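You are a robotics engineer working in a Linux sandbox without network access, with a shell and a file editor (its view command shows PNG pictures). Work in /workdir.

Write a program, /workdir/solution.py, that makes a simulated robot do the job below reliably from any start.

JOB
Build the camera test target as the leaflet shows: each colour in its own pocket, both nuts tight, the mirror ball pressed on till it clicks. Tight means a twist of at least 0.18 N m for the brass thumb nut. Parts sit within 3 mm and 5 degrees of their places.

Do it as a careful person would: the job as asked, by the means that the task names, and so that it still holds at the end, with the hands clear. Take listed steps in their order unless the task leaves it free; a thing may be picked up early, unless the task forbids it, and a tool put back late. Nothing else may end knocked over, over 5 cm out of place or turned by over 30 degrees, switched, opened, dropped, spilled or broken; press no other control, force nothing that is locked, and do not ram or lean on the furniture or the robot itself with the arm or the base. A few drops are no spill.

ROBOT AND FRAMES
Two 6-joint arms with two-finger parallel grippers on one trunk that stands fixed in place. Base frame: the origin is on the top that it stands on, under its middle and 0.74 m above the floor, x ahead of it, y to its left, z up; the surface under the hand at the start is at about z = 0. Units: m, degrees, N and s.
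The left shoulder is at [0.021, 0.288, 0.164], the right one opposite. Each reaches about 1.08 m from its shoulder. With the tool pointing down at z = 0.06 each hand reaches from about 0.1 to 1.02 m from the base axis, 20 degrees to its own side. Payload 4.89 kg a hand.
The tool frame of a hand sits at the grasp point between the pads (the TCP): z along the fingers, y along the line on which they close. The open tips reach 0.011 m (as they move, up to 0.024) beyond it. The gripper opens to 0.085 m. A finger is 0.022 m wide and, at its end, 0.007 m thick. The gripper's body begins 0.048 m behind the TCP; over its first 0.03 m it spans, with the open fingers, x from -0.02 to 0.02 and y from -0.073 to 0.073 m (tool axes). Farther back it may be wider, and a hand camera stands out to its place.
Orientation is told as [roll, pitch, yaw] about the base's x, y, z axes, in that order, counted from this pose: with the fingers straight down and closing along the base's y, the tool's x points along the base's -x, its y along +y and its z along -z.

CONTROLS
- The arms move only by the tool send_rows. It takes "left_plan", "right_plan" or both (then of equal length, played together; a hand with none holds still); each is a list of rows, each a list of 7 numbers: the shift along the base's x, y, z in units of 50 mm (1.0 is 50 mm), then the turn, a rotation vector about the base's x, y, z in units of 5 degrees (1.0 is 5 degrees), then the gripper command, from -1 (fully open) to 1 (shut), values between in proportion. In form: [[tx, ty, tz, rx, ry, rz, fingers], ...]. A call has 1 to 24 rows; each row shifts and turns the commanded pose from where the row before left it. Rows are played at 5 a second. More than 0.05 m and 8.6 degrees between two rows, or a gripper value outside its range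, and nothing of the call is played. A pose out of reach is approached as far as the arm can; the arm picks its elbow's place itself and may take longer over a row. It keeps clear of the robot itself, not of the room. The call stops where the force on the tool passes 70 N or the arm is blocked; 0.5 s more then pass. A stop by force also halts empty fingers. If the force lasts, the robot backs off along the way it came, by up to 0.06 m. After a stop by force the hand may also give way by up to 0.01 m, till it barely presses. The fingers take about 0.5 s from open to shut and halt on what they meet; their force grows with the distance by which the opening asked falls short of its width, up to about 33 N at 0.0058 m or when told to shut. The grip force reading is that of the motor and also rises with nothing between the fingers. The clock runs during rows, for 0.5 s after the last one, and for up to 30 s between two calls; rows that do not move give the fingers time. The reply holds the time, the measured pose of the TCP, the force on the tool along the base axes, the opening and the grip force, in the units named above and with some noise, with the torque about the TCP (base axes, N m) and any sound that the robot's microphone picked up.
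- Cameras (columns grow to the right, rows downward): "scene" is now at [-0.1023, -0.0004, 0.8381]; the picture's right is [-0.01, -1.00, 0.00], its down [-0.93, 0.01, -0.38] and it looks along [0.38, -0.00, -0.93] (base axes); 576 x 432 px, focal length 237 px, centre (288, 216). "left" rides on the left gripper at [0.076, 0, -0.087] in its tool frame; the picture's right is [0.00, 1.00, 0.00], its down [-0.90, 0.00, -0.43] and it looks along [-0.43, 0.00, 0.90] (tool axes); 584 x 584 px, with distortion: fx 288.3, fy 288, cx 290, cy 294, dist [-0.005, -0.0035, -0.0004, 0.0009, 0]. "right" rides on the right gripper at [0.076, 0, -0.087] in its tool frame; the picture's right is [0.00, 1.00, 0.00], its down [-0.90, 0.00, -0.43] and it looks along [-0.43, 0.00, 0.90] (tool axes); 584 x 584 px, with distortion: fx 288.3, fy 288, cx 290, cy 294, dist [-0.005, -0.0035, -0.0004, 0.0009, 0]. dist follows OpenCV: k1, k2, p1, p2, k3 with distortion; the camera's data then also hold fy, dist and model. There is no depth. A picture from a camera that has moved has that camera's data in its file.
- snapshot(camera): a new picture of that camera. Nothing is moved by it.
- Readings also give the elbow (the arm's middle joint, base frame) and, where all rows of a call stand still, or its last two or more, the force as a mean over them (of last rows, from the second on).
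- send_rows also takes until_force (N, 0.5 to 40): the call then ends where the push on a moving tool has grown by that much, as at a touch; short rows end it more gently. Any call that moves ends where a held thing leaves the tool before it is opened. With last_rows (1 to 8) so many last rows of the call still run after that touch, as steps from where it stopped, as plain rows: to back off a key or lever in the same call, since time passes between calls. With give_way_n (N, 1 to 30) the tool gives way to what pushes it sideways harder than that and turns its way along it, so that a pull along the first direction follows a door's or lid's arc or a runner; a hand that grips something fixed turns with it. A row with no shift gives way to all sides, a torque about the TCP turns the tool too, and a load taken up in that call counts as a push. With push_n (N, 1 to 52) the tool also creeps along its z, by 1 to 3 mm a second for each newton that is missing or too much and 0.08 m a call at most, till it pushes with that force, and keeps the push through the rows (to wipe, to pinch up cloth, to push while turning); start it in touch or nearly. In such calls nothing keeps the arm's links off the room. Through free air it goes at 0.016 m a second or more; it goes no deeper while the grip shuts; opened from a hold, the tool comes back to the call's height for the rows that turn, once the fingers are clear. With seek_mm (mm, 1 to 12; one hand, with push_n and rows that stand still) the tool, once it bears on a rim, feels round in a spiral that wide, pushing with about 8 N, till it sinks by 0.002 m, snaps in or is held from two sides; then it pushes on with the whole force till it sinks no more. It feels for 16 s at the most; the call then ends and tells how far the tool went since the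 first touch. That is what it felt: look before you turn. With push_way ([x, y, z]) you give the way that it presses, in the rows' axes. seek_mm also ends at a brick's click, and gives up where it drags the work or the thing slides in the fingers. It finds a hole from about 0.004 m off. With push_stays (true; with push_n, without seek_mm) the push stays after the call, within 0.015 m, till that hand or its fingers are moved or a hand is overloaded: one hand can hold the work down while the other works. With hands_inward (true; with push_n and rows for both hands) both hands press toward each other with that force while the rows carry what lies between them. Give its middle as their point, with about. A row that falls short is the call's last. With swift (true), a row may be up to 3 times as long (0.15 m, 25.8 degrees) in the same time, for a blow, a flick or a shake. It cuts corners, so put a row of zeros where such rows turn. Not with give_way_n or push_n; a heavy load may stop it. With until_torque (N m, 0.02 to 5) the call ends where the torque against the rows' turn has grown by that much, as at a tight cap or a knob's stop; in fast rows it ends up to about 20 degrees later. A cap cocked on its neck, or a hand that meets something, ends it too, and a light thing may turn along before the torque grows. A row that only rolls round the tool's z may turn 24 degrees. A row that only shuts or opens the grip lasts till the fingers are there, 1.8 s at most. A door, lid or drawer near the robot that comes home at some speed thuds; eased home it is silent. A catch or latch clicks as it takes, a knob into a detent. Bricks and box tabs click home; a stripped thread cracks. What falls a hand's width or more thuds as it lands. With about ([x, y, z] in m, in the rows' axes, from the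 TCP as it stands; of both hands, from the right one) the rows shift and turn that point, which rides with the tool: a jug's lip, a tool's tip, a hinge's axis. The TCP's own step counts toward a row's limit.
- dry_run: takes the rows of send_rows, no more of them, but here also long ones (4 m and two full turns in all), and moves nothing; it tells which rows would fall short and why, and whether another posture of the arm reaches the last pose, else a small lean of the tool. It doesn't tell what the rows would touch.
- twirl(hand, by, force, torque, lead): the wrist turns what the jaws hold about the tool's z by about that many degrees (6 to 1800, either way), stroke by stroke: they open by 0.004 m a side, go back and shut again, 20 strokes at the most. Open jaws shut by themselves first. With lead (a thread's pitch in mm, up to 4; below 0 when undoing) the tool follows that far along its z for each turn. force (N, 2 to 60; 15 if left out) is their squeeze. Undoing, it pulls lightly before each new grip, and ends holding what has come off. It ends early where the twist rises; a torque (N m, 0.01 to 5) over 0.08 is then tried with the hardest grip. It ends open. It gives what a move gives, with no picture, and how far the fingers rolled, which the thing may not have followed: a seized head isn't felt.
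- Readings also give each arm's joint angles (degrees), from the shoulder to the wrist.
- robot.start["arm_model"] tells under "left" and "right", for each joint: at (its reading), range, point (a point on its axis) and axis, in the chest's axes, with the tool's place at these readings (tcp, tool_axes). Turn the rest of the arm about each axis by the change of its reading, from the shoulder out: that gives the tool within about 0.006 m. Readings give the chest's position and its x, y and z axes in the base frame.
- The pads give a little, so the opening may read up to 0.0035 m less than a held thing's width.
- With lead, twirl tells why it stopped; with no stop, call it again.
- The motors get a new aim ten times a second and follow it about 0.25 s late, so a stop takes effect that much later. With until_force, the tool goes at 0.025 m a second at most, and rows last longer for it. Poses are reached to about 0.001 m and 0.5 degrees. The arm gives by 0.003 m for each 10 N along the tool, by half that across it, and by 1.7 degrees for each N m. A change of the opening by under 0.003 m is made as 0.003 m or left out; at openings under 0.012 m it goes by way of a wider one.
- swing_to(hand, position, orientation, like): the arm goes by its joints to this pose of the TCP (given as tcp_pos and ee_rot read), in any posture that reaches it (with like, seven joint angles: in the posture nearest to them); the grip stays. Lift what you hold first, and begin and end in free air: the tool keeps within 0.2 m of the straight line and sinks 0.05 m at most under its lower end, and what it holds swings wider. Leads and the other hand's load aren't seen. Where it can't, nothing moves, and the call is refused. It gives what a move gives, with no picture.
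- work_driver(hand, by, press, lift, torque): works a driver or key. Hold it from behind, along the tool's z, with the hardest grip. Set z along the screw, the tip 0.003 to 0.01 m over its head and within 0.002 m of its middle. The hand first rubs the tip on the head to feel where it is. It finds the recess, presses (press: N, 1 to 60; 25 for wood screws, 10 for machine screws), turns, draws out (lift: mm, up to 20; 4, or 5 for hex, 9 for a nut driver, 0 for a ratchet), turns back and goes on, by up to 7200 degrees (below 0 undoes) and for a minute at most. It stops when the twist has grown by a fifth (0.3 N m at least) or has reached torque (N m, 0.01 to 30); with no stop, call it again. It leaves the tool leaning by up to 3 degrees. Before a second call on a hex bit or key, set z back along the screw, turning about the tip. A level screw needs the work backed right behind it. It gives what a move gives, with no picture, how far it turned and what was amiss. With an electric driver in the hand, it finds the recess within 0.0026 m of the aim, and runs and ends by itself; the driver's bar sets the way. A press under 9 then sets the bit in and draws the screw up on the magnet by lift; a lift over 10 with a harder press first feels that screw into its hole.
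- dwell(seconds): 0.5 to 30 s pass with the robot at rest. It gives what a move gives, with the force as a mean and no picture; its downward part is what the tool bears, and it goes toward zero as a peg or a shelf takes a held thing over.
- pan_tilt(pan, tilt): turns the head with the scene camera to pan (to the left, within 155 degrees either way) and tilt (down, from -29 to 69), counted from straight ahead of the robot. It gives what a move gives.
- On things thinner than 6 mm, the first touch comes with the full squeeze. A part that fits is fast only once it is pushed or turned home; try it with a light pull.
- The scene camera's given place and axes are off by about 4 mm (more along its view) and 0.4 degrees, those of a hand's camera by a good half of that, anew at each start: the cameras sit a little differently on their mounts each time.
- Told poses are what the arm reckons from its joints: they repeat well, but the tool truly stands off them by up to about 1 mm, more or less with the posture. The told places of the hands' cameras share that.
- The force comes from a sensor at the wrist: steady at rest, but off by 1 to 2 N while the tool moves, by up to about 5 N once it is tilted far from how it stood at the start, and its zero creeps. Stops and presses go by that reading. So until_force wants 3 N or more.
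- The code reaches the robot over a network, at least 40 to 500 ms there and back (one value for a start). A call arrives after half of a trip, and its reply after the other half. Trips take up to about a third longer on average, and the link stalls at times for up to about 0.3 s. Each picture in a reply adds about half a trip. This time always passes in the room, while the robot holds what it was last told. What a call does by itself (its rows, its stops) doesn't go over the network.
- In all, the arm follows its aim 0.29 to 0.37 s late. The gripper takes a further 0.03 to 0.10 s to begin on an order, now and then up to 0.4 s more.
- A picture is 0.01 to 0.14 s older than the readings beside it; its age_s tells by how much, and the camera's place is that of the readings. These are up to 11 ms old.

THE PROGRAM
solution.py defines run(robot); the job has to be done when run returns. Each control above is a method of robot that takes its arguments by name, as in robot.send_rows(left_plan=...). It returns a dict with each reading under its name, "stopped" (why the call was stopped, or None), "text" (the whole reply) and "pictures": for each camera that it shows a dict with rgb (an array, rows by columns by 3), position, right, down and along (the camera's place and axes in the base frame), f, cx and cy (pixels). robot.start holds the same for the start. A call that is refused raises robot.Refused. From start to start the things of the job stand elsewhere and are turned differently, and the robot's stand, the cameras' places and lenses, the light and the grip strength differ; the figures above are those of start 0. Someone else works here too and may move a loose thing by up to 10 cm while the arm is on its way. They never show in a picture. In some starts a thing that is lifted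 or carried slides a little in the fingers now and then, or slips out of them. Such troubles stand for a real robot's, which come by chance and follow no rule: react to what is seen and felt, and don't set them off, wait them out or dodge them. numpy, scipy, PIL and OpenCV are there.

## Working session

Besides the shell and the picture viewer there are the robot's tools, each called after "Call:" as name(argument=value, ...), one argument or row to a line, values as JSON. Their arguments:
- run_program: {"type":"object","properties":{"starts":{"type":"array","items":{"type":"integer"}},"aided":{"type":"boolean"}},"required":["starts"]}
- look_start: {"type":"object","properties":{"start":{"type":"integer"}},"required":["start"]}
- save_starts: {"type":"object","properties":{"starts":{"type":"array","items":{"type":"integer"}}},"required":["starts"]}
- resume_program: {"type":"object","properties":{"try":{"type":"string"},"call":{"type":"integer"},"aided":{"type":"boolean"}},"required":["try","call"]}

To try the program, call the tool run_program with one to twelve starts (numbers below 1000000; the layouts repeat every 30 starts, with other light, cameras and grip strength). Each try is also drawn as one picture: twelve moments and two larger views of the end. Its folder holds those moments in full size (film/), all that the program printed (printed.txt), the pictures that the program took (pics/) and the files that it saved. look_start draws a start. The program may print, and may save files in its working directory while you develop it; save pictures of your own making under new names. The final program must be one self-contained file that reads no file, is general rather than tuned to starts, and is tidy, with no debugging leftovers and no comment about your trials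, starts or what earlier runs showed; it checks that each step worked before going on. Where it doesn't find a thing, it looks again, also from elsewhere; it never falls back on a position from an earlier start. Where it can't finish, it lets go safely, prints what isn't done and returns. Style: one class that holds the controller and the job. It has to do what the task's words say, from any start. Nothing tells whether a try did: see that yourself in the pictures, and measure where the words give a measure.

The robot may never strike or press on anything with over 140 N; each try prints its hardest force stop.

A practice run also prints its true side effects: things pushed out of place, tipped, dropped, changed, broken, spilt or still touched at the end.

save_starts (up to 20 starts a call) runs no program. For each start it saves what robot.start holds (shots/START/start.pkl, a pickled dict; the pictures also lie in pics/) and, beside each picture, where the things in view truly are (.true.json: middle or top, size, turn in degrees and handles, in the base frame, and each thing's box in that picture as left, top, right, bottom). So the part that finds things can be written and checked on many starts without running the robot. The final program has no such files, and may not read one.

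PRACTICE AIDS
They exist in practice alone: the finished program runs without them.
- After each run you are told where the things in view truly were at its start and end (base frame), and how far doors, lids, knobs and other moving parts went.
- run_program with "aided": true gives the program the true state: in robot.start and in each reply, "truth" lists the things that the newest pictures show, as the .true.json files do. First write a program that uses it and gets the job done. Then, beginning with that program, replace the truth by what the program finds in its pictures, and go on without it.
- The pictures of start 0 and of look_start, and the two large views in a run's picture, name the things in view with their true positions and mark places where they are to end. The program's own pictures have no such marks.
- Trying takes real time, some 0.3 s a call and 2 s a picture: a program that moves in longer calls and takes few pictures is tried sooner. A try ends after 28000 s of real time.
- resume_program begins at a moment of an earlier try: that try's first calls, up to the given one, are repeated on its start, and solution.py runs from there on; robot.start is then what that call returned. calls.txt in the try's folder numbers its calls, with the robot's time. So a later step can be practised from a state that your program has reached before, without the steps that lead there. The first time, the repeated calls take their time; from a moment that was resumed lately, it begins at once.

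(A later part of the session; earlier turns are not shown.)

```bash
cd /workdir; cat src/p0_head.py src/p0b_parts.py
```

```text
"""Builds the camera test target: six colour blocks, the window mask, two thumb nuts and the mirror ball.

A hand's pose is [x, y, z, roll, pitch, yaw] in m and degrees. A part's place is a 4 x 4 frame at the
middle of its foot. The base's own x runs along its long side and its y toward the stars.
"""
import itertools
import re
from types import SimpleNamespace

import cv2
import numpy as np
from scipy.optimize import least_squares, linear_sum_assignment
from scipy.spatial.transform import Rotation

SIDE = {"left": 1, "right": -1}
OTHER = {"left": "right", "right": "left"}
FINGERS_DOWN = np.diag([-1.0, 1.0, -1.0])
OPEN = 0.085
YAW_RANGE = {"left": (-165, 95), "right": (-95, 165)}
ARM_AXIS = {"left": (0.06, 0.42), "right": (0.06, -0.42)}
LEAN_RANGE = (-35, 62)
WORK_DEPTH = 0.385  # beyond this x the hand stays high, unless things seen there show that there is room
GIVE = 0.0003  # m for each N along the tool
WRIST = (0, 0, -0.242)
CLEAR_RAY = np.array([-0.096, 0.0, 0.995])

PLATE_TOP = 0.017
POCKETS = {
    "blue block": (0.056, 0.004, 0.010), "green block": (0.0, 0.004, 0.010), "red block": (-0.056, 0.004, 0.010),
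    "yellow block": (0.056, -0.052, 0.010), "grey block": (0.0, -0.052, 0.010), "white block": (-0.056, -0.052, 0.010),
}
STUDS = {"first nut": (-0.104, -0.024, 0.038), "second nut": (0.104, -0.024, 0.038)}
SEATS = {**POCKETS, "mask": (0.0, -0.024, 0.028), **STUDS, "ball": (0.0, 0.066, 0.028)}
COLOURS = {  # red, green and blue, as shares of the star labels' white
    "blue block": (0.23, 0.31, 0.76), "green block": (0.21, 0.64, 0.30), "red block": (0.84, 0.22, 0.20),
    "yellow block": (1.15, 0.97, 0.15), "grey block": (0.58, 0.58, 0.59), "white block": (1.16, 1.16, 1.16),
    **{name: (0.75, 0.56, 0.16) for name in STUDS},
}
PITCH = 0.001
FREE_TURNS = 5.9  # till a nut meets the mask
TIGHT_TURNS = 6.4
MOST_TURNS = 7
STROKES = (135, 90)  # whole numbers of the nut's eight flats, so that a new grip doesn't turn it
TWISTS = (0, 0.09, 0.2, 0.32, 0.44)  # N m, given to both nuts by turns
TIGHT = 0.24  # N m; enough if the pads slip before the last twist is reached
SHALLOW = 0.002  # how far the fingertips pass the point that they hold, where there is no room for more
NUDGES = [(0, 0), (0, 0), (0.0015, 0), (-0.0015, 0), (0, 0.0015), (0, -0.0015)]
BLOCK_ROUNDING = 0.0017
NUT_RADIUS = 0.0123
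BALL_RADIUS = 0.020
BALL_HEIGHT = 0.042
STEM_RADIUS = 0.011


def frame(position=(0, 0, 0), turn=(0, 0, 0)):
    """The frame with this origin and this rotation vector (radians)."""
    result = np.eye(4)
    result[:3, :3] = cv2.Rodrigues(np.array(turn, float))[0]
    result[:3, 3] = position
    return result


def tool_frame(pose):
    result = frame(pose[:3])
    result[:3, :3] = Rotation.from_euler("xyz", pose[3:], degrees=True).as_matrix() @ FINGERS_DOWN
    return result


def carried(place, points):
    """Points given in the frame `place`, told in the frame that it stands in."""
    return np.asarray(points, float) @ place[:3, :3].T + place[:3, 3]


def inverse(place):
    return np.linalg.inv(place)


def wrap(angle, period=360):
    return (angle + period / 2) % period - period / 2


def heading(place):
    return np.degrees(np.arctan2(place[1, 0], place[0, 0]))


def tilt(place):
    return np.degrees(np.arccos(np.clip(place[2, 2], -1, 1)))


def apart(first, second):
    return np.linalg.norm(first[:2, 3] - second[:2, 3])


def raised(pose, by):
    return pose + [0, 0, by, 0, 0, 0]


def corners(box):
    return np.array(list(itertools.product(*box)))


def gripper_boxes(opening):
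    """Boxes in the tool frame round the fingers, their links and the palm, then the body, camera and wrist."""
    half = opening / 2
    tip = fingertip_reach(opening)
    boxes = []
    for side in (-1, 1):
        for thick, inner, outer, back, front in (
                (0.011, half, half + 0.008, tip - 0.038, tip),
                (0.012, half, half + 0.017, tip - 0.050, tip - 0.021),
                (0.018, half, min(half + 0.032, 0.073), -0.06, tip - 0.040),
                (0.020, min(half, 0.02), 0.066, -0.07, tip - 0.056)):
            boxes.append([(-thick, thick), sorted((side * inner, side * outer)), (back, front)])
    boxes += [[(-0.02, 0.02), (-0.073, 0.073), (-0.078, -0.048)], [(-0.04, 0.04), (-0.05, 0.05), (-0.16, -0.07)],
              [(0.04, 0.10), (-0.03, 0.03), (-0.12, -0.07)], [(-0.06, 0.06), (-0.06, 0.06), (-0.31, -0.16)]]
    return np.array(boxes)


# An outline is an array of edge points, a row each: position, direction along the edge, the side from
# which it shows (zero: from all sides), and 1 for fine detail that only a close fit may use.

def rim(points, outward, shows=0):
    along = np.c_[-outward[:, 1], outward[:, 0], np.zeros(len(points))]
    return np.c_[points, along, shows * outward, np.zeros(len(points))]


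def rectangle(middle, width, depth, spacing, shows=0):
    sides = []
    for outward, reach, length in (((1, 0, 0), width, depth), ((-1, 0, 0), width, depth),
                                   ((0, 1, 0), depth, width), ((0, -1, 0), depth, width)):
        along = np.linspace(0.003 - length / 2, length / 2 - 0.003, int(length / spacing))[:, None]
        points = np.add(middle, np.multiply(outward, reach / 2)) + along * [outward[1], outward[0], 0]
        sides.append(rim(points, np.tile(outward, (len(points), 1)), shows))
    return np.vstack(sides)


def circle(middle, radius, count, shows=0):
    angles = np.arange(count) * 2 * np.pi / count
    outward = np.c_[np.cos(angles), np.sin(angles), np.zeros(count)]
    return rim(np.add(middle, radius * outward), outward, shows)


def star(middle):
    rays = np.vstack([circle(middle, radius, 36) for radius in (0.015, 0.019)])
    rays[:, 3:6] = np.c_[rays[:, 4], -rays[:, 3], rays[:, 5]]
    rays[:, 9] = 1
    return np.vstack([rays, rectangle(middle, 0.046, 0.046, 0.006)])


def placed_outline(place, outline):
    turned = outline[:, :9].reshape(-1, 3, 3) @ place[:3, :3].T
    turned[:, 0] += place[:3, 3]
    return np.c_[turned.reshape(-1, 9), outline[:, 9]]


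def mask_outline():
    edges = []
    for level, shows in ((0.004, -1), (0.0, 1)):
        edges.append(rectangle((0, 0, level), 0.232, 0.112, 0.006, shows))
        edges += [rectangle((x, y, level), 0.03, 0.03, 0.006, -shows)
                  for x in (-0.056, 0, 0.056) for y in (-0.028, 0.028)]
    return np.vstack(edges)


def block_outline(eye, creases=True):
    """The block's rounded edges as seen from `eye`; creases are those between two faces in view."""
    middle, half = np.array([0, 0, 0.009]), np.array([0.018, 0.018, 0.009]) - BLOCK_ROUNDING
    edges = []
    for along, signs in itertools.product(np.eye(3), itertools.product((-1, 1), repeat=2)):
        faces = np.eye(3)[along == 0] * np.array(signs)[:, None]
        axis = middle + half * faces.sum(0)
        seen = faces @ (eye - axis)
        crease = seen.min() > 0
        if seen.max() > 0 and (not crease or (creases and not along[2])):
            outward = faces.sum(0) if crease else np.abs(seen[::-1]) @ faces
            steps = np.arange(-half @ along + 0.0015, half @ along, 0.003)[:, None]
            points = axis + BLOCK_ROUNDING * outward / np.linalg.norm(outward) + steps * along
            edges.append(np.c_[points, np.tile([*along, 0, 0, 0, 0], (len(points), 1))])
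    return np.vstack(edges)


def sunk_block_outline(eye):
    outline = block_outline(eye)
    return outline[outline[:, 2] > 0.012]


def cylinder_outline(eye, radius, low, high, rims):
    """The flanks of an upright cylinder as seen from `eye`, and its rims at the given levels."""
    edges = [circle((0, 0, level), radius, int(3000 * radius), (eye[2] > level) != (level == high)) for level in rims]
    for side in (-1, 1):
        angle = np.arctan2(eye[1], eye[0]) + side * np.arccos(min(radius / np.hypot(*eye[:2]), 1))
        edges.append([[radius * np.cos(angle), radius * np.sin(angle), level, 0, 0, 1, 0, 0, 0, 0]
                      for level in np.arange(low + 0.0015, high - 0.001, 0.0015)])
    return np.vstack(edges)


def nut_outline(eye):
    """The knurled head, the hole and as much of the boss as the head leaves free, as seen from `eye`."""
    boss = cylinder_outline(eye, 0.007, 0, 0.006, (0,))
    if eye[2] > 0.006:
        crossing = boss[:, :2] + (eye[:2] - boss[:, :2]) * (0.006 - boss[:, 2:3]) / (eye[2] - boss[:, 2:3])
        boss = boss[np.linalg.norm(crossing, axis=1) > NUT_RADIUS + 0.001]
    hole = circle((0, 0, 0.016 * (eye[2] > 0.008)), 0.0032, 14)
    return np.vstack([cylinder_outline(eye, NUT_RADIUS, 0.0063, 0.0157, (0.0063, 0.0157)), hole, boss])


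def ball_outline(eye):
    """The outlines of sphere and stem as seen from `eye`, as far as neither hides the other."""
    toward = eye - [0, 0, BALL_HEIGHT]
    facing = frame((0, 0, BALL_HEIGHT), Rotation.align_vectors([toward], [[0, 0, 1]])[0].as_rotvec())
    ratio = BALL_RADIUS / np.linalg.norm(toward)
    sphere = placed_outline(facing, circle((0, 0, BALL_RADIUS * ratio), BALL_RADIUS * np.sqrt(1 - ratio ** 2), 48))
    stem = cylinder_outline(eye, STEM_RADIUS, 0, 0.02, (0,))
    if eye[2] < 0:
        crossings = [sphere[:, :2] + (eye[:2] - sphere[:, :2]) * (level - sphere[:, 2:3]) / (eye[2] - sphere[:, 2:3])
                     for level in (0, 0.007, 0.014, 0.021)]
        return np.vstack([sphere[np.linalg.norm(crossings, axis=2).min(0) > STEM_RADIUS], stem])
    rays = (eye - stem[:, :3]) / np.linalg.norm(eye - stem[:, :3], axis=1, keepdims=True)
    return np.vstack([sphere, stem[np.linalg.norm(np.cross(toward, rays), axis=1) > BALL_RADIUS + 0.0015]])


def lattice(width, depth, levels, spacing):
    xs, ys = (np.linspace(-length / 2, length / 2, int(length / spacing) + 2) for length in (width, depth))
    return corners([xs, ys, levels])


def rings(*sections):
    """Points on circles about the z axis, each given by its level and radius."""
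    return np.vstack([circle((0, 0, level), radius, 4 + int(700 * radius))[:, :3] for level, radius in sections])


OUTLINES = {"ball": ball_outline, "nut": nut_outline, "block": block_outline, "sunk block": sunk_block_outline,
            "held block": lambda eye: block_outline(eye, creases=False)}

# outline: edges that are searched for, those at the height `face` first; period: turn after which it looks the same;
# feet: heights at which it may stand; plain: the least rating of a real one; body: points all over it;
# middle: its centre's height; radius: its reach round its axis; rights: the tilt from which it drops back upright;
# rests, props: tilts in which it can lie on the flat, or leaning on something;
# width, approach, release: openings; hold: where the tool's axis crosses its own; floor: the fingertips' height
# over its foot; leans: the tool's leans about the closing line, best first;
# lead: how far above its seat it first meets the base; play: how far above its seat it counts as home.
PARTS = {
    "base": SimpleNamespace(face=0, period=360, yaw_step=2, feet=(0,), plain=0.55),
    "pocket": SimpleNamespace(outline=rectangle((0, 0, 0.007), 0.038, 0.038, 0.004)),
    "block": SimpleNamespace(
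        outline=rectangle((0, 0, 0.018), 0.0355, 0.0355, 0.004),
        face=0.018, period=90, yaw_step=6, feet=(0.003, 0.010, 0.017, 0.027), plain=0.5,
        body=lattice(0.036, 0.036, (0, 0.009, 0.018), 0.008),
        middle=0.009, radius=0.026, rights=30, rests=(90,), props=(30,),
        width=0.036, approach=0.050, release=0.043, hold=0.015, floor=0.009, leans=(0, 10, 20, 28, 35, -15, -28, 42),
        lead=0.007, play=0.002),
    "mask": SimpleNamespace(
        outline=mask_outline(), face=0.004, period=180, yaw_step=2, feet=(0.002, 0.013, 0.026, 0.036), plain=0.55,
        body=np.vstack([lattice(0.232, 0.112, (0, 0.004), 0.014), lattice(0.046, 0.012, (0.012, 0.02), 0.007)]),
        middle=0.002, radius=0.13, rights=30, rests=(), props=(10,),
        width=0.012, approach=0.030, release=0.026, hold=0.013, floor=0.007, leans=(0, 10, -10, 20, -20, 30, -30),
        lead=0.013, play=0.003),
    "nut": SimpleNamespace(
        outline=np.vstack([circle((0, 0, 0.016), NUT_RADIUS, 32), circle((0, 0, 0.016), 0.0032, 12)]),
        face=0.016, period=0, yaw_step=1, feet=(-0.002, 0.004, 0.010, 0.017, 0.024, 0.032, 0.038), plain=0.34,
        body=rings((0, 0.007), (0.006, 0.0128), (0.016, 0.0128), (0.016, 0.005)),
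        middle=0.010, radius=0.013, rights=20, rests=(47, 90, 180), props=(),
        width=0.025, approach=0.040, release=0.034, hold=0.011, floor=0.004, leans=(25, 30, 35, 15, 0, -15, -28, 42),
        lead=0.003, play=0.0015),
    "ball": SimpleNamespace(
        outline=circle((0, 0, BALL_HEIGHT), BALL_RADIUS, 48),
        face=0, period=0, yaw_step=1, feet=np.arange(-0.028, 0.03, 0.008), plain=0.27,
        body=rings((0, 0.011), (0.012, 0.011), (0.026, 0.012), (0.034, 0.0183), (0.042, 0.02), (0.05, 0.0183),
                   (0.056, 0.012)),
        middle=BALL_HEIGHT, radius=0.02, rights=7, rests=(78, 112, 180), props=(50, 145),
        width=0.039, approach=0.060, release=0.055, hold=BALL_HEIGHT, floor=0.026, leans=(-10, -16, 0, -22, -28, -34),
        lead=0.009, play=0.005),
}


def kind_of(name):
    return name.split()[-1]


def middle_of(kind, place):
    return carried(place, (0, 0, PARTS[kind].middle))


def facing(place, yaw, period):
    """The same place, told with the one of its like sides in front that is nearest to `yaw`."""
    turn = yaw - heading(place)
    return place @ frame(turn=(0, 0, np.radians(turn - wrap(turn, period) if period else turn)))


def levelled(place):
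    return frame(place[:3, 3], (0, 0, np.radians(heading(place))))


def toppled(place):
    return tilt(place) > 25


def closing_yaw(kind, place):
    """A yaw at which the jaws meet the part square, and the turn after which they do so again (0: any)."""
    if toppled(place) and tilt(place) < 160 and kind != "mask":
        if kind == "block":
            side = place[:3, np.abs(place[2, :2]).argmin()]
            return np.degrees(np.arctan2(-side[0], side[1])), 180
        return np.degrees(np.arctan2(place[1, 2], place[0, 2])), 180
    return heading(place), PARTS[kind].period


def upright_lean(held):
    """The lean in which the hand holds the part upright that has this place in the tool frame."""
    return wrap(180 - np.degrees(np.arctan2(held[0, 2], held[2, 2])))


def laying(kind, upright):
    """For a part that the hand holds upright at this lean: the lean in which to set it down, and its tilt then."""
    part = PARTS[kind]
    ways = [(wrap(upright + sign * rest), rest) for rest in (0, *part.rests) for sign in (1, -1)]
    lean, rest = min(ways, key=lambda way: max(abs(way[0] - np.clip(way[0], *LEAN_RANGE)), part.rights))
    return np.clip(lean, *LEAN_RANGE), rest


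def pose_of(tool, near):
    """The hand's pose for a tool frame, its angles unwound to lie nearest to those of the pose `near`."""
    angles = Rotation.from_matrix(tool[:3, :3] @ FINGERS_DOWN).as_euler("xyz", degrees=True)
    return np.r_[tool[:3, 3], near[3:] + wrap(angles - near[3:])]


def angle_between(first, second):
    return np.degrees(np.arctan2(np.linalg.norm(np.cross(first, second)), np.dot(first, second)))


def fingertip_reach(opening):
    return np.interp(opening, [0.03, 0.05, 0.07, OPEN], [0.024, 0.0214, 0.0165, 0.011])


def grip_depth(room, lean):
    """How far the fingertips may pass a point that has so much room under it."""
    return (room - 0.009 * abs(np.sin(np.radians(lean)))) / np.cos(np.radians(lean))


def grip_pose(kind, place, yaw, lean, deepest=np.inf, aside=0):
    """The hand's pose, with this yaw and lean, whose jaws lie round the part at this place or a little aside."""
    part = PARTS[kind]
    hold, tool = carried(place, (0, 0, part.hold)), tool_frame([0, 0, 0, 0, lean, yaw])
    depth = grip_depth(part.hold - part.floor, lean)
    if toppled(place):
        upright = min(abs(upright_lean(inverse(tool) @ place)), 45)
        depth = min(max(grip_depth(part.hold - part.floor, upright), 0.004),
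                    grip_depth(hold[2] - carried(place, part.body)[:, 2].min() - 0.0022, lean))
    point = hold + aside * np.array([np.cos(np.radians(yaw)), np.sin(np.radians(yaw)), 0])
    return np.r_[point + (min(depth, deepest) - fingertip_reach(part.width)) * tool[:3, 2], 0, lean, yaw]


def fingertip_level(pose, opening):
    return carried(tool_frame(pose), corners(gripper_boxes(opening)[0]))[:, 2].min()
```

```bash
cd /workdir; cat src/p1_motion.py src/p2_sight.py
```

```text
class TargetBuilder:
    def __init__(self, robot):
        self.robot = robot
        self.reading = robot.start
        self.aim = {hand: np.r_[robot.start[hand + "_tcp_pos"], robot.start[hand + "_ee_rot"]] for hand in SIDE}
        self.opening = {hand: OPEN for hand in SIDE}
        self.mount = {hand: inverse(tool_frame(self.aim[hand])) @ self.camera_frame(robot.start["pictures"][hand])
                      for hand in SIDE}
        self.correction = {hand: np.eye(4) for hand in SIDE}
        self.calibrated = set()
        self.seated = set()
        self.mask_on_base = None
        self.white = {}
        self.base = None
        self.places = {}
        self.homes = {}
        self.rear = WORK_DEPTH
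        self.working = None
        self.held = None
        self.turns = {name: 0 for name in STUDS}
        self.unloaded = 0
        self.clicked = False
        self.tried = []
        self.snags = []
        self.chance = np.random.default_rng(0)

    # ---------------------------------------------------------------- moving

    def measured(self, hand):
        pose = np.r_[self.reading[hand + "_tcp_pos"], self.reading[hand + "_ee_rot"]]
        pose[3:] = self.aim[hand][3:] + wrap(pose[3:] - self.aim[hand][3:])
        return pose

    def gap(self, hand):
        return self.reading[hand + "_finger_gap"]

    def load(self, hand):
        return -self.reading[hand + "_contact_force"][2]

    def path(self, hand, goals, step, turn):
        """Poses from the commanded one through the goals, at most `step` m and `turn` degrees apart."""
        poses = [self.aim[hand]]
        for goal in goals:
            start, change = poses[-1], goal - poses[-1]
            count = int(np.ceil(max(np.linalg.norm(change[:3]) / step, np.abs(change[3:]).sum() / turn, 1)))
            poses += [start + change * k / count for k in range(1, count + 1)]
        return np.array(poses)

    def rows(self, hand, poses):
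        turns = Rotation.from_euler("xyz", poses[:, 3:], degrees=True)
        turns = (turns[1:] * turns[:-1].inv()).as_rotvec(degrees=True)
        fingers = np.full(len(turns), 1 - 2 * self.opening[hand] / OPEN)
        return np.c_[np.diff(poses[:, :3], axis=0) / 0.05, turns / 5, fingers].tolist()

    def move(self, hand, *goals, opening=None, step=0.045, turn=8.0, rest=0, **options):
        """Leads the hand through the goals; returns why it stopped short, or None."""
        if opening is not None:
            self.opening[hand] = opening
        goals = list(goals or [self.aim[hand]])
        poses = self.path(hand, goals + goals[-1:] * rest, step, turn)
        for first in range(0, len(poses) - 1, 24):
            part = poses[first:first + 25]
            self.reading = self.robot.send_rows(**{hand + "_plan": self.rows(hand, part)}, **options)
            self.aim[hand] = part[-1]
            self.clicked |= re.search("heard.*(snap|click)", self.reading["text"]) is not None
            stopped = self.reading["stopped"] or ("out of reach" if "out of reach" in self.reading["text"] else None)
            if stopped:
                self.aim[hand] = self.measured(hand)
                return stopped
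        error = self.measured(hand) - self.aim[hand]
        self.aim[hand] = self.aim[hand] + 0.35 * error
        return None

    def reachable(self, hand, *goals):
        paths = (self.path(hand, goals, 0.03 * 1.2 ** k, 6 * 1.2 ** k) for k in itertools.count())
        poses = next(poses for poses in paths if len(poses) <= 25)
        return "every row is in reach" in self.robot.dry_run(**{hand + "_plan": self.rows(hand, poses)})["text"]

    def view_pose(self, hand, point, angles, distance):
        """The pose from which the hand's camera has the point in the part of its picture that is free of fingers."""
        axes = tool_frame(np.r_[0, 0, 0, angles])[:3, :3]
        return np.r_[point - axes @ (self.mount[hand][:3, 3] + distance * CLEAR_RAY), angles]

    def seat(self, name):
        """The part's place on the base; that of a nut sinks as it is turned."""
        x, y, z = SEATS[name]
        return self.base @ frame((x, y, z - PITCH * min(self.turns.get(name, 0), MOST_TURNS)))

    def known_places(self):
        return {**self.places, **{name: self.seat(name) for name in self.seated}}

    def obstacles(self, but=None):
        """Points on the base and on the parts, as far as they are known."""
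        clouds = [np.empty((0, 3))]
        if self.base is not None:
            fixed = [lattice(0.236, 0.18, (PLATE_TOP - 0.003,), 0.014)]
            for name, collar in (*((nut, 0.006) for nut in STUDS), ("ball", 0.011)):
                fixed.append(rings((0.027, collar), (0.034, 0.003), (0.041, 0.003)) + [*SEATS[name][:2], 0])
            clouds.append(carried(self.base, np.vstack(fixed)))
        clouds += [carried(place, PARTS[kind_of(name)].body)
                   for name, place in self.known_places().items() if name != but]
        return np.vstack(clouds)

    def rear_risk(self, pose, opening):
        """How far (mm) the hand or its load reaches into the room that the leaflet and the tub may take up."""
        points = np.vstack([corners(box) for box in gripper_boxes(opening)])
        if self.held is not None:
            points = np.vstack([points, carried(self.held.place, PARTS[self.held.kind].body[::5])])
        x, y, z = carried(tool_frame(pose), points).T
        leaflet = np.minimum.reduce([x - self.rear - 0.5 * z, 0.29 - z, 0.34 - np.abs(y)])
        tub = np.minimum.reduce([x - max(self.rear, WORK_DEPTH + 0.015), 0.10 - z, -0.16 - y])
        return 1000 * max(leaflet.max(), tub.max(), 0)

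    def crowding(self, pose, opening, cloud):
        """How much (mm) the hand lacks of a safe distance from the points on its way down to the pose."""
        boxes = gripper_boxes(opening)
        points = np.vstack([carried(inverse(tool_frame(raised(pose, up))), cloud) for up in (0, 0.012, 0.03)])
        points = points[(points[:, 2] < 0.03) & (np.abs(points[:, :2]).max(1) < 0.11), None]
        outside = np.maximum(boxes[:, :, 0] - points, points - boxes[:, :, 1])
        distance = np.linalg.norm(np.maximum(outside, 0), axis=2) + np.minimum(outside.max(2), 0)
        return 1000 * max(0.005 - distance.min(initial=1), 0)

    def strain(self, hand, pose):
        """How much (mm) the wrist lacks of the distance that it needs from the arm's own foot."""
        wrist = carried(tool_frame(pose), WRIST)
        return 1000 * max(0.265 - np.linalg.norm(wrist[:2] - ARM_AXIS[hand]), 0)

    def route(self, hand, goal, level):
        """Waypoints up to the level, across and down to the goal; by a bend toward the robot if that is safer."""
        start = self.aim[hand]
        high = max(level, start[2], goal[2])
        first, last = raised(start, high - start[2]), raised(goal, high - goal[2])
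        routes = [[first, last, goal]]
        for x, up in ((0.28, 0.0), (0.22, 0.0), (0.28, 0.06), (0.34, 0.0)):
            middle = np.r_[x, np.clip((start[1] + goal[1]) / 2, -0.2, 0.2), high + up]
            routes.append([first, np.r_[middle, start[3:]], np.r_[middle, 0, 0, (start[5] + goal[5]) / 2],
                           np.r_[middle, goal[3:]], last, goal])
        risks = [round(max(self.rear_risk(pose, self.opening[hand]) for pose in self.path(hand, way, 0.05, 15)) / 5)
                 for way in routes]
        for k in np.argsort(risks, kind="stable"):
            if self.reachable(hand, *routes[k]):
                return routes[k]
        return None

    def travel(self, hand, goal, level=0.14, opening=None):
        """Brings the hand to rest at the goal, with the other one out of the way."""
        self.work_with(hand)
        way = self.route(hand, goal, level)
        if way is None:
            raise RuntimeError("no way there is in reach")
        poses = self.path(hand, way, 0.045, 8)
        stopped = self.move(hand, *way, opening=opening, rest=3)
        if stopped:
            if "reach" in stopped:
                passed = np.linalg.norm((poses - self.aim[hand]) * [1, 1, 1, 0.005, 0.005, 0.005], axis=1).argmin()
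                self.move(hand, *poses[passed::-1])
            raise RuntimeError(f"the hand stopped on its way ({stopped})")

    def park(self, hand):
        goal = np.array([0.34, 0.56 * SIDE[hand], 0.37, 0, 0, 0])
        self.move(hand, *(self.route(hand, goal, 0.37) or [raised(self.aim[hand], 0.1), goal]))

    def work_with(self, hand):
        if self.working not in (None, hand):
            self.park(self.working)
        self.working = hand

    # ---------------------------------------------------------------- seeing

    @staticmethod
    def camera_frame(picture):
        left, _, right = np.linalg.svd(np.array([picture["right"], picture["down"], picture["along"]], float).T)
        place = frame(picture["position"])
        place[:3, :3] = left @ right
        return place

    def look(self, hand):
        """A picture from the hand's camera, with the pixels that the gripper hides struck out."""
        picture = self.robot.snapshot(camera=hand)["pictures"][hand]
        told = self.camera_frame(picture)
        view = SimpleNamespace(
            hand=hand, told=told, tool=told @ inverse(self.mount[hand]),
            image=cv2.GaussianBlur(picture["rgb"].astype(np.float32), (0, 0), 0.7),
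            focal=np.array([picture["f"], picture.get("fy", picture["f"])]),
            centre=np.array([picture["cx"], picture["cy"]]), lens=picture.get("dist", [0.0] * 5),
            free=np.zeros(picture["rgb"].shape[:2], np.uint8))
        view.free[6:-6, 6:-6] = 1
        margin = 3 if hand in self.calibrated else 12
        for box in gripper_boxes(self.gap(hand))[:-3]:
            self.strike_out(view, carried(view.tool, corners(box)), margin)
        return view

    def strike_out(self, view, points, margin):
        inside = carried(inverse(self.camera(view)), points)
        pixels = inside[:, :2] / np.maximum(inside[:, 2:], 0.005) * view.focal + view.centre
        hull = cv2.convexHull(np.round(pixels).astype(np.int32))
        cv2.fillConvexPoly(view.free, hull, 0)
        cv2.polylines(view.free, [hull], True, 0, 2 * margin)

    def camera(self, view):
        return view.told @ self.correction[view.hand]

    @staticmethod
    def project(view, camera, points):
        inside = (points - camera[:3, 3]) @ camera[:3, :3]
        depth = np.maximum(inside[..., 2], 1e-3)
        x, y = np.clip(inside[..., 0] / depth, -2, 2), np.clip(inside[..., 1] / depth, -2, 2)
        k1, k2, p1, p2, k3 = view.lens
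        r2 = x * x + y * y
        gain = 1 + r2 * (k1 + r2 * (k2 + r2 * k3))
        bent = [x * gain + 2 * p1 * x * y + p2 * (r2 + 2 * x * x), y * gain + p1 * (r2 + 2 * y * y) + 2 * p2 * x * y]
        return np.stack(bent, -1) * view.focal + view.centre

    @staticmethod
    def sample(image, pixels, interpolation=cv2.INTER_LINEAR):
        maps = pixels.reshape(len(pixels), -1, 2).astype(np.float32)
        return cv2.remap(image, maps, None, interpolation).reshape(pixels.shape[:-1] + image.shape[2:])

    def colour_at(self, view, points):
        """The median colour at those of the points that the view shows; None if it shows under half of them."""
        pixels = self.project(view, self.camera(view), points)
        shown = self.sample(view.free, pixels, cv2.INTER_NEAREST) > 0
        return np.median(self.sample(view.image, pixels)[shown], 0) if shown.mean() > 0.5 else None

    def visible_edges(self, view, camera, kind, place):
        """The outline's points that the view can show, in the part's frame, their pixels and picture normals."""
        eye = carried(inverse(place), camera[:3, 3])
        outline = OUTLINES[kind](eye) if kind in OUTLINES else self.outline(kind)
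        outline = outline[((eye - outline[:, :3]) * outline[:, 6:9]).sum(1) >= 0]
        pixels = self.project(view, camera, carried(place, outline[:, :3]))
        along = self.project(view, camera, carried(place, outline[:, :3] + 1e-4 * outline[:, 3:6])) - pixels
        along /= np.linalg.norm(along, axis=1, keepdims=True) + 1e-12
        shown = self.sample(view.free, pixels, cv2.INTER_NEAREST) > 0
        return outline[shown], pixels[shown], np.c_[-along[:, 1], along[:, 0]][shown], shown.mean()

    def edge_offsets(self, view, pixels, normals, reach):
        """How far along each normal the picture's edge lies, and how plain it is."""
        steps = np.arange(-reach - 2, reach + 2.01, 0.25)
        across = np.array([-1.5, 0, 1.5])[:, None] * np.c_[normals[:, 1], -normals[:, 0]][:, None, None]
        lines = pixels[:, None, None] + steps[:, None, None] * normals[:, None, None] + across
        profile = self.sample(view.image, lines).mean(2)
        slope = np.linalg.norm(profile[:, 4:] - profile[:, :-4], axis=-1)
        steps = steps[2:-2]
        before, at, after = slope[:, :-2], slope[:, 1:-1], slope[:, 2:]
        merit = ((at >= before) & (at > after)) * np.sqrt(at) * np.exp(-0.5 * (steps[1:-1] / reach) ** 2)
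        best = np.arange(len(pixels)), merit.argmax(1)
        shift = (before - after)[best] / (2 * (before - 2 * at + after)[best] - 1e-6)
        strength = at[best] * (merit[best] > 0)
        return steps[1:-1][best[1]] + 0.25 * np.clip(shift, -1, 1), strength ** 2 / (strength ** 2 + 36)

    def agreement(self, view, kind, place):
        """How well the picture's edges run along the outline (1 at best), and the share of it in view."""
        outline, pixels, normals, share = self.visible_edges(view, self.camera(view), kind, place)
        if len(outline) < 6:
            return 0.0, 0.0
        offsets, plain = self.edge_offsets(view, pixels, normals, 1.5)
        tangents = np.c_[normals[:, 1], -normals[:, 0]]
        across, along = (((self.sample(view.image, pixels + way) - self.sample(view.image, pixels - way)) ** 2).sum(1)
                         for way in (normals, tangents))
        return float(np.mean((across - along) / (across + along + 60) * np.exp(-0.5 * (offsets / 1.2) ** 2))), share

    def fit(self, views, kind, place, spread, reaches=(4, 2.5, 1.5, 1.5), pivot=None, calibrate=False):
        """Moves the place till the part's outline lies on the pictures' edges.

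        `spread` tells how far the place may be off along and about the axes of `pivot`. With `calibrate`
        the camera's seat on the hand is fitted as well, and each view may be off by a little.
        """
        pivot = place if pivot is None else pivot
        from_pivot = inverse(pivot) @ place
        hand = views[0].hand
        spread = np.r_[spread, [0.003, 0.003, 0.005] + [0.006] * 3 + [0.0001] * 3 * len(views) if calibrate else []]

        def unpack(scaled):
            x = scaled * spread
            cameras = [self.camera(view) for view in views]
            if calibrate:
                seat = frame(x[6:9], x[9:12])
                cameras = [frame(shift) @ camera @ seat for shift, camera in zip(x[12:].reshape(-1, 3), cameras)]
            return pivot @ frame(x[:3], x[3:6]) @ from_pivot, cameras

        def errors(scaled, found, reach):
            where, cameras = unpack(scaled)
            misses = [((self.project(view, cameras[k], carried(where, points)) - pixels) * normals).sum(1) * weight
                      for k, view, points, pixels, normals, weight in found]
            return np.concatenate(misses) / reach

        scaled = np.zeros(len(spread))
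        for reach in reaches:
            where, cameras = unpack(scaled)
            found = []
            for k, view in enumerate(views):
                outline, pixels, normals, _ = self.visible_edges(view, cameras[k], kind, where)
                used = (outline[:, 9] == 0) | (reach < 2)
                if used.any():
                    offsets, plain = self.edge_offsets(view, pixels[used], normals[used], reach)
                    found.append((k, view, outline[used, :3], pixels[used] + offsets[:, None] * normals[used],
                                  normals[used], plain))
            if not found:
                break
            start, misses = scaled, errors(scaled, found, reach)
            nudged = np.array([errors(start + nudge, found, reach) for nudge in 1e-3 * np.eye(len(start))])
            slopes = (nudged - misses).T / 1e-3
            for _ in range(8):
                weights = 2 / (1 + ((misses + slopes @ (scaled - start)) / 0.3) ** 2)
                normal = slopes.T * weights
                scaled = np.linalg.solve(normal @ slopes + np.eye(len(start)), normal @ (slopes @ start - misses))
        if calibrate:
            x = scaled * spread
            self.correction[hand] = self.correction[hand] @ frame(x[6:9], x[9:12])
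        return unpack(scaled)[0]

    def edge_field(self, views, grid, level):
        """Edge directions (as doubled angles) on a level plane, as all the views agree on them."""
        points = np.dstack([*grid, np.full(grid[0].shape, level)])
        total, count = 0, 0
        for view in views:
            pixels = self.project(view, self.camera(view), points)
            flat = self.sample(view.image, pixels)
            dx, dy = (cv2.Sobel(flat, cv2.CV_32F, *order, scale=0.25) for order in ((1, 0), (0, 1)))
            xx, yy, xy = (cv2.GaussianBlur((a * b).sum(2), (0, 0), 0.6) for a, b in ((dx, dx), (dy, dy), (dx, dy)))
            shown = self.sample(view.free, pixels, cv2.INTER_NEAREST)
            total = total + np.dstack([xx - yy, 2 * xy]) * (shown / (xx + yy + 150))[..., None]
            count = count + shown
        return (total / np.maximum(count, 1)[..., None]).astype(np.float32)

    def candidates(self, views, kind, area, count):
        """The level places in the area (x from, x to, y from, y to) that the part's outline suits best."""
        part, cell = PARTS[kind], 0.0015
        outline = self.outline(kind)
        outline = outline[(outline[:, 2] >= part.face) | (kind == "base")]
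        levels = np.round(outline[:, 2], 2)
        pad = int(np.hypot(outline[:, 0], outline[:, 1]).max() / cell) + 2
        xs, ys = (np.arange(low - pad * cell, high + pad * cell, cell) for low, high in (area[:2], area[2:]))
        best = np.zeros((len(ys) - 2 * pad, len(xs) - 2 * pad, 3), np.float32)
        for foot in part.feet:
            layers = [(layer, self.edge_field(views, np.meshgrid(xs, ys), foot + np.median(layer[:, 2])))
                      for layer in (outline[levels == level] for level in np.unique(levels))]
            for yaw in np.radians(np.arange(0, part.period or 1, part.yaw_step)):
                score = 0
                for layer, field in layers:
                    turned = placed_outline(frame(turn=(0, 0, yaw)), layer)
                    column, row = (np.round(turned[:, :2] / cell).astype(int) + pad).T
                    doubled = 2 * np.arctan2(turned[:, 4], turned[:, 3])
                    pattern = np.zeros((2 * pad + 1, 2 * pad + 1, 2), np.float32)
                    np.add.at(pattern, (row, column), -np.c_[np.cos(doubled), np.sin(doubled)] / len(outline))
                    score = score + cv2.matchTemplate(field, pattern, cv2.TM_CCORR)
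                better = score > best[..., 0]
                best[better] = np.c_[score[better], np.tile((foot, yaw), (better.sum(), 1))]
        places, score = [], best[..., 0].copy()
        while len(places) < count and score.max() > 0.15:
            row, column = np.unravel_index(score.argmax(), score.shape)
            places.append(frame((xs[column + pad], ys[row + pad], best[row, column, 1]), (0, 0, best[row, column, 2])))
            cv2.circle(score, (int(column), int(row)), 10, 0, -1)
        return places

    def sparkle(self, view, place):
        """How busy the picture is, in both directions, where the middle of the mirror ball would show."""
        camera = self.camera(view)
        grid = np.stack(np.meshgrid(*[np.linspace(-0.012, 0.012, 13)] * 2), -1)
        points = carried(place, (0, 0, BALL_HEIGHT)) + grid @ camera[:3, :2].T
        patch = np.log(self.sample(view.image, self.project(view, camera, points)) + 20)
        busy = min(np.minimum(np.abs(np.diff(patch.mean(2), axis=axis)), 0.25).mean() for axis in (0, 1))
        return min(busy / 0.1, 1.0)

    def rating(self, views, kind, place):
        """The agreement over the views that show a fair share of the part."""
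        scores, shares = np.array([self.agreement(view, kind, place) for view in views]).T
        shares = shares * (shares > 0.3)
        if kind == "ball":
            scores = scores * [self.sparkle(view, place) for view in views]
        return float(scores @ shares / max(shares.sum(), 0.3))

    def outline(self, kind):
        if kind != "base":
            return PARTS[kind].outline
        plate = rectangle((0, 0, PLATE_TOP), 0.236, 0.18, 0.006)
        edges = [star((x, 0.063, PLATE_TOP)) for x in (-0.062, 0.062)]
        if self.mask_on_base is not None:
            mask = placed_outline(self.mask_on_base, PARTS["mask"].outline)
            return np.vstack(edges + [plate[plate[:, 1] > 0.04], mask])
        return np.vstack(edges + [plate] + [rectangle((x, y, PLATE_TOP), 0.038, 0.038, 0.007)
                                            for name, (x, y, _) in POCKETS.items() if name not in self.seated])
```

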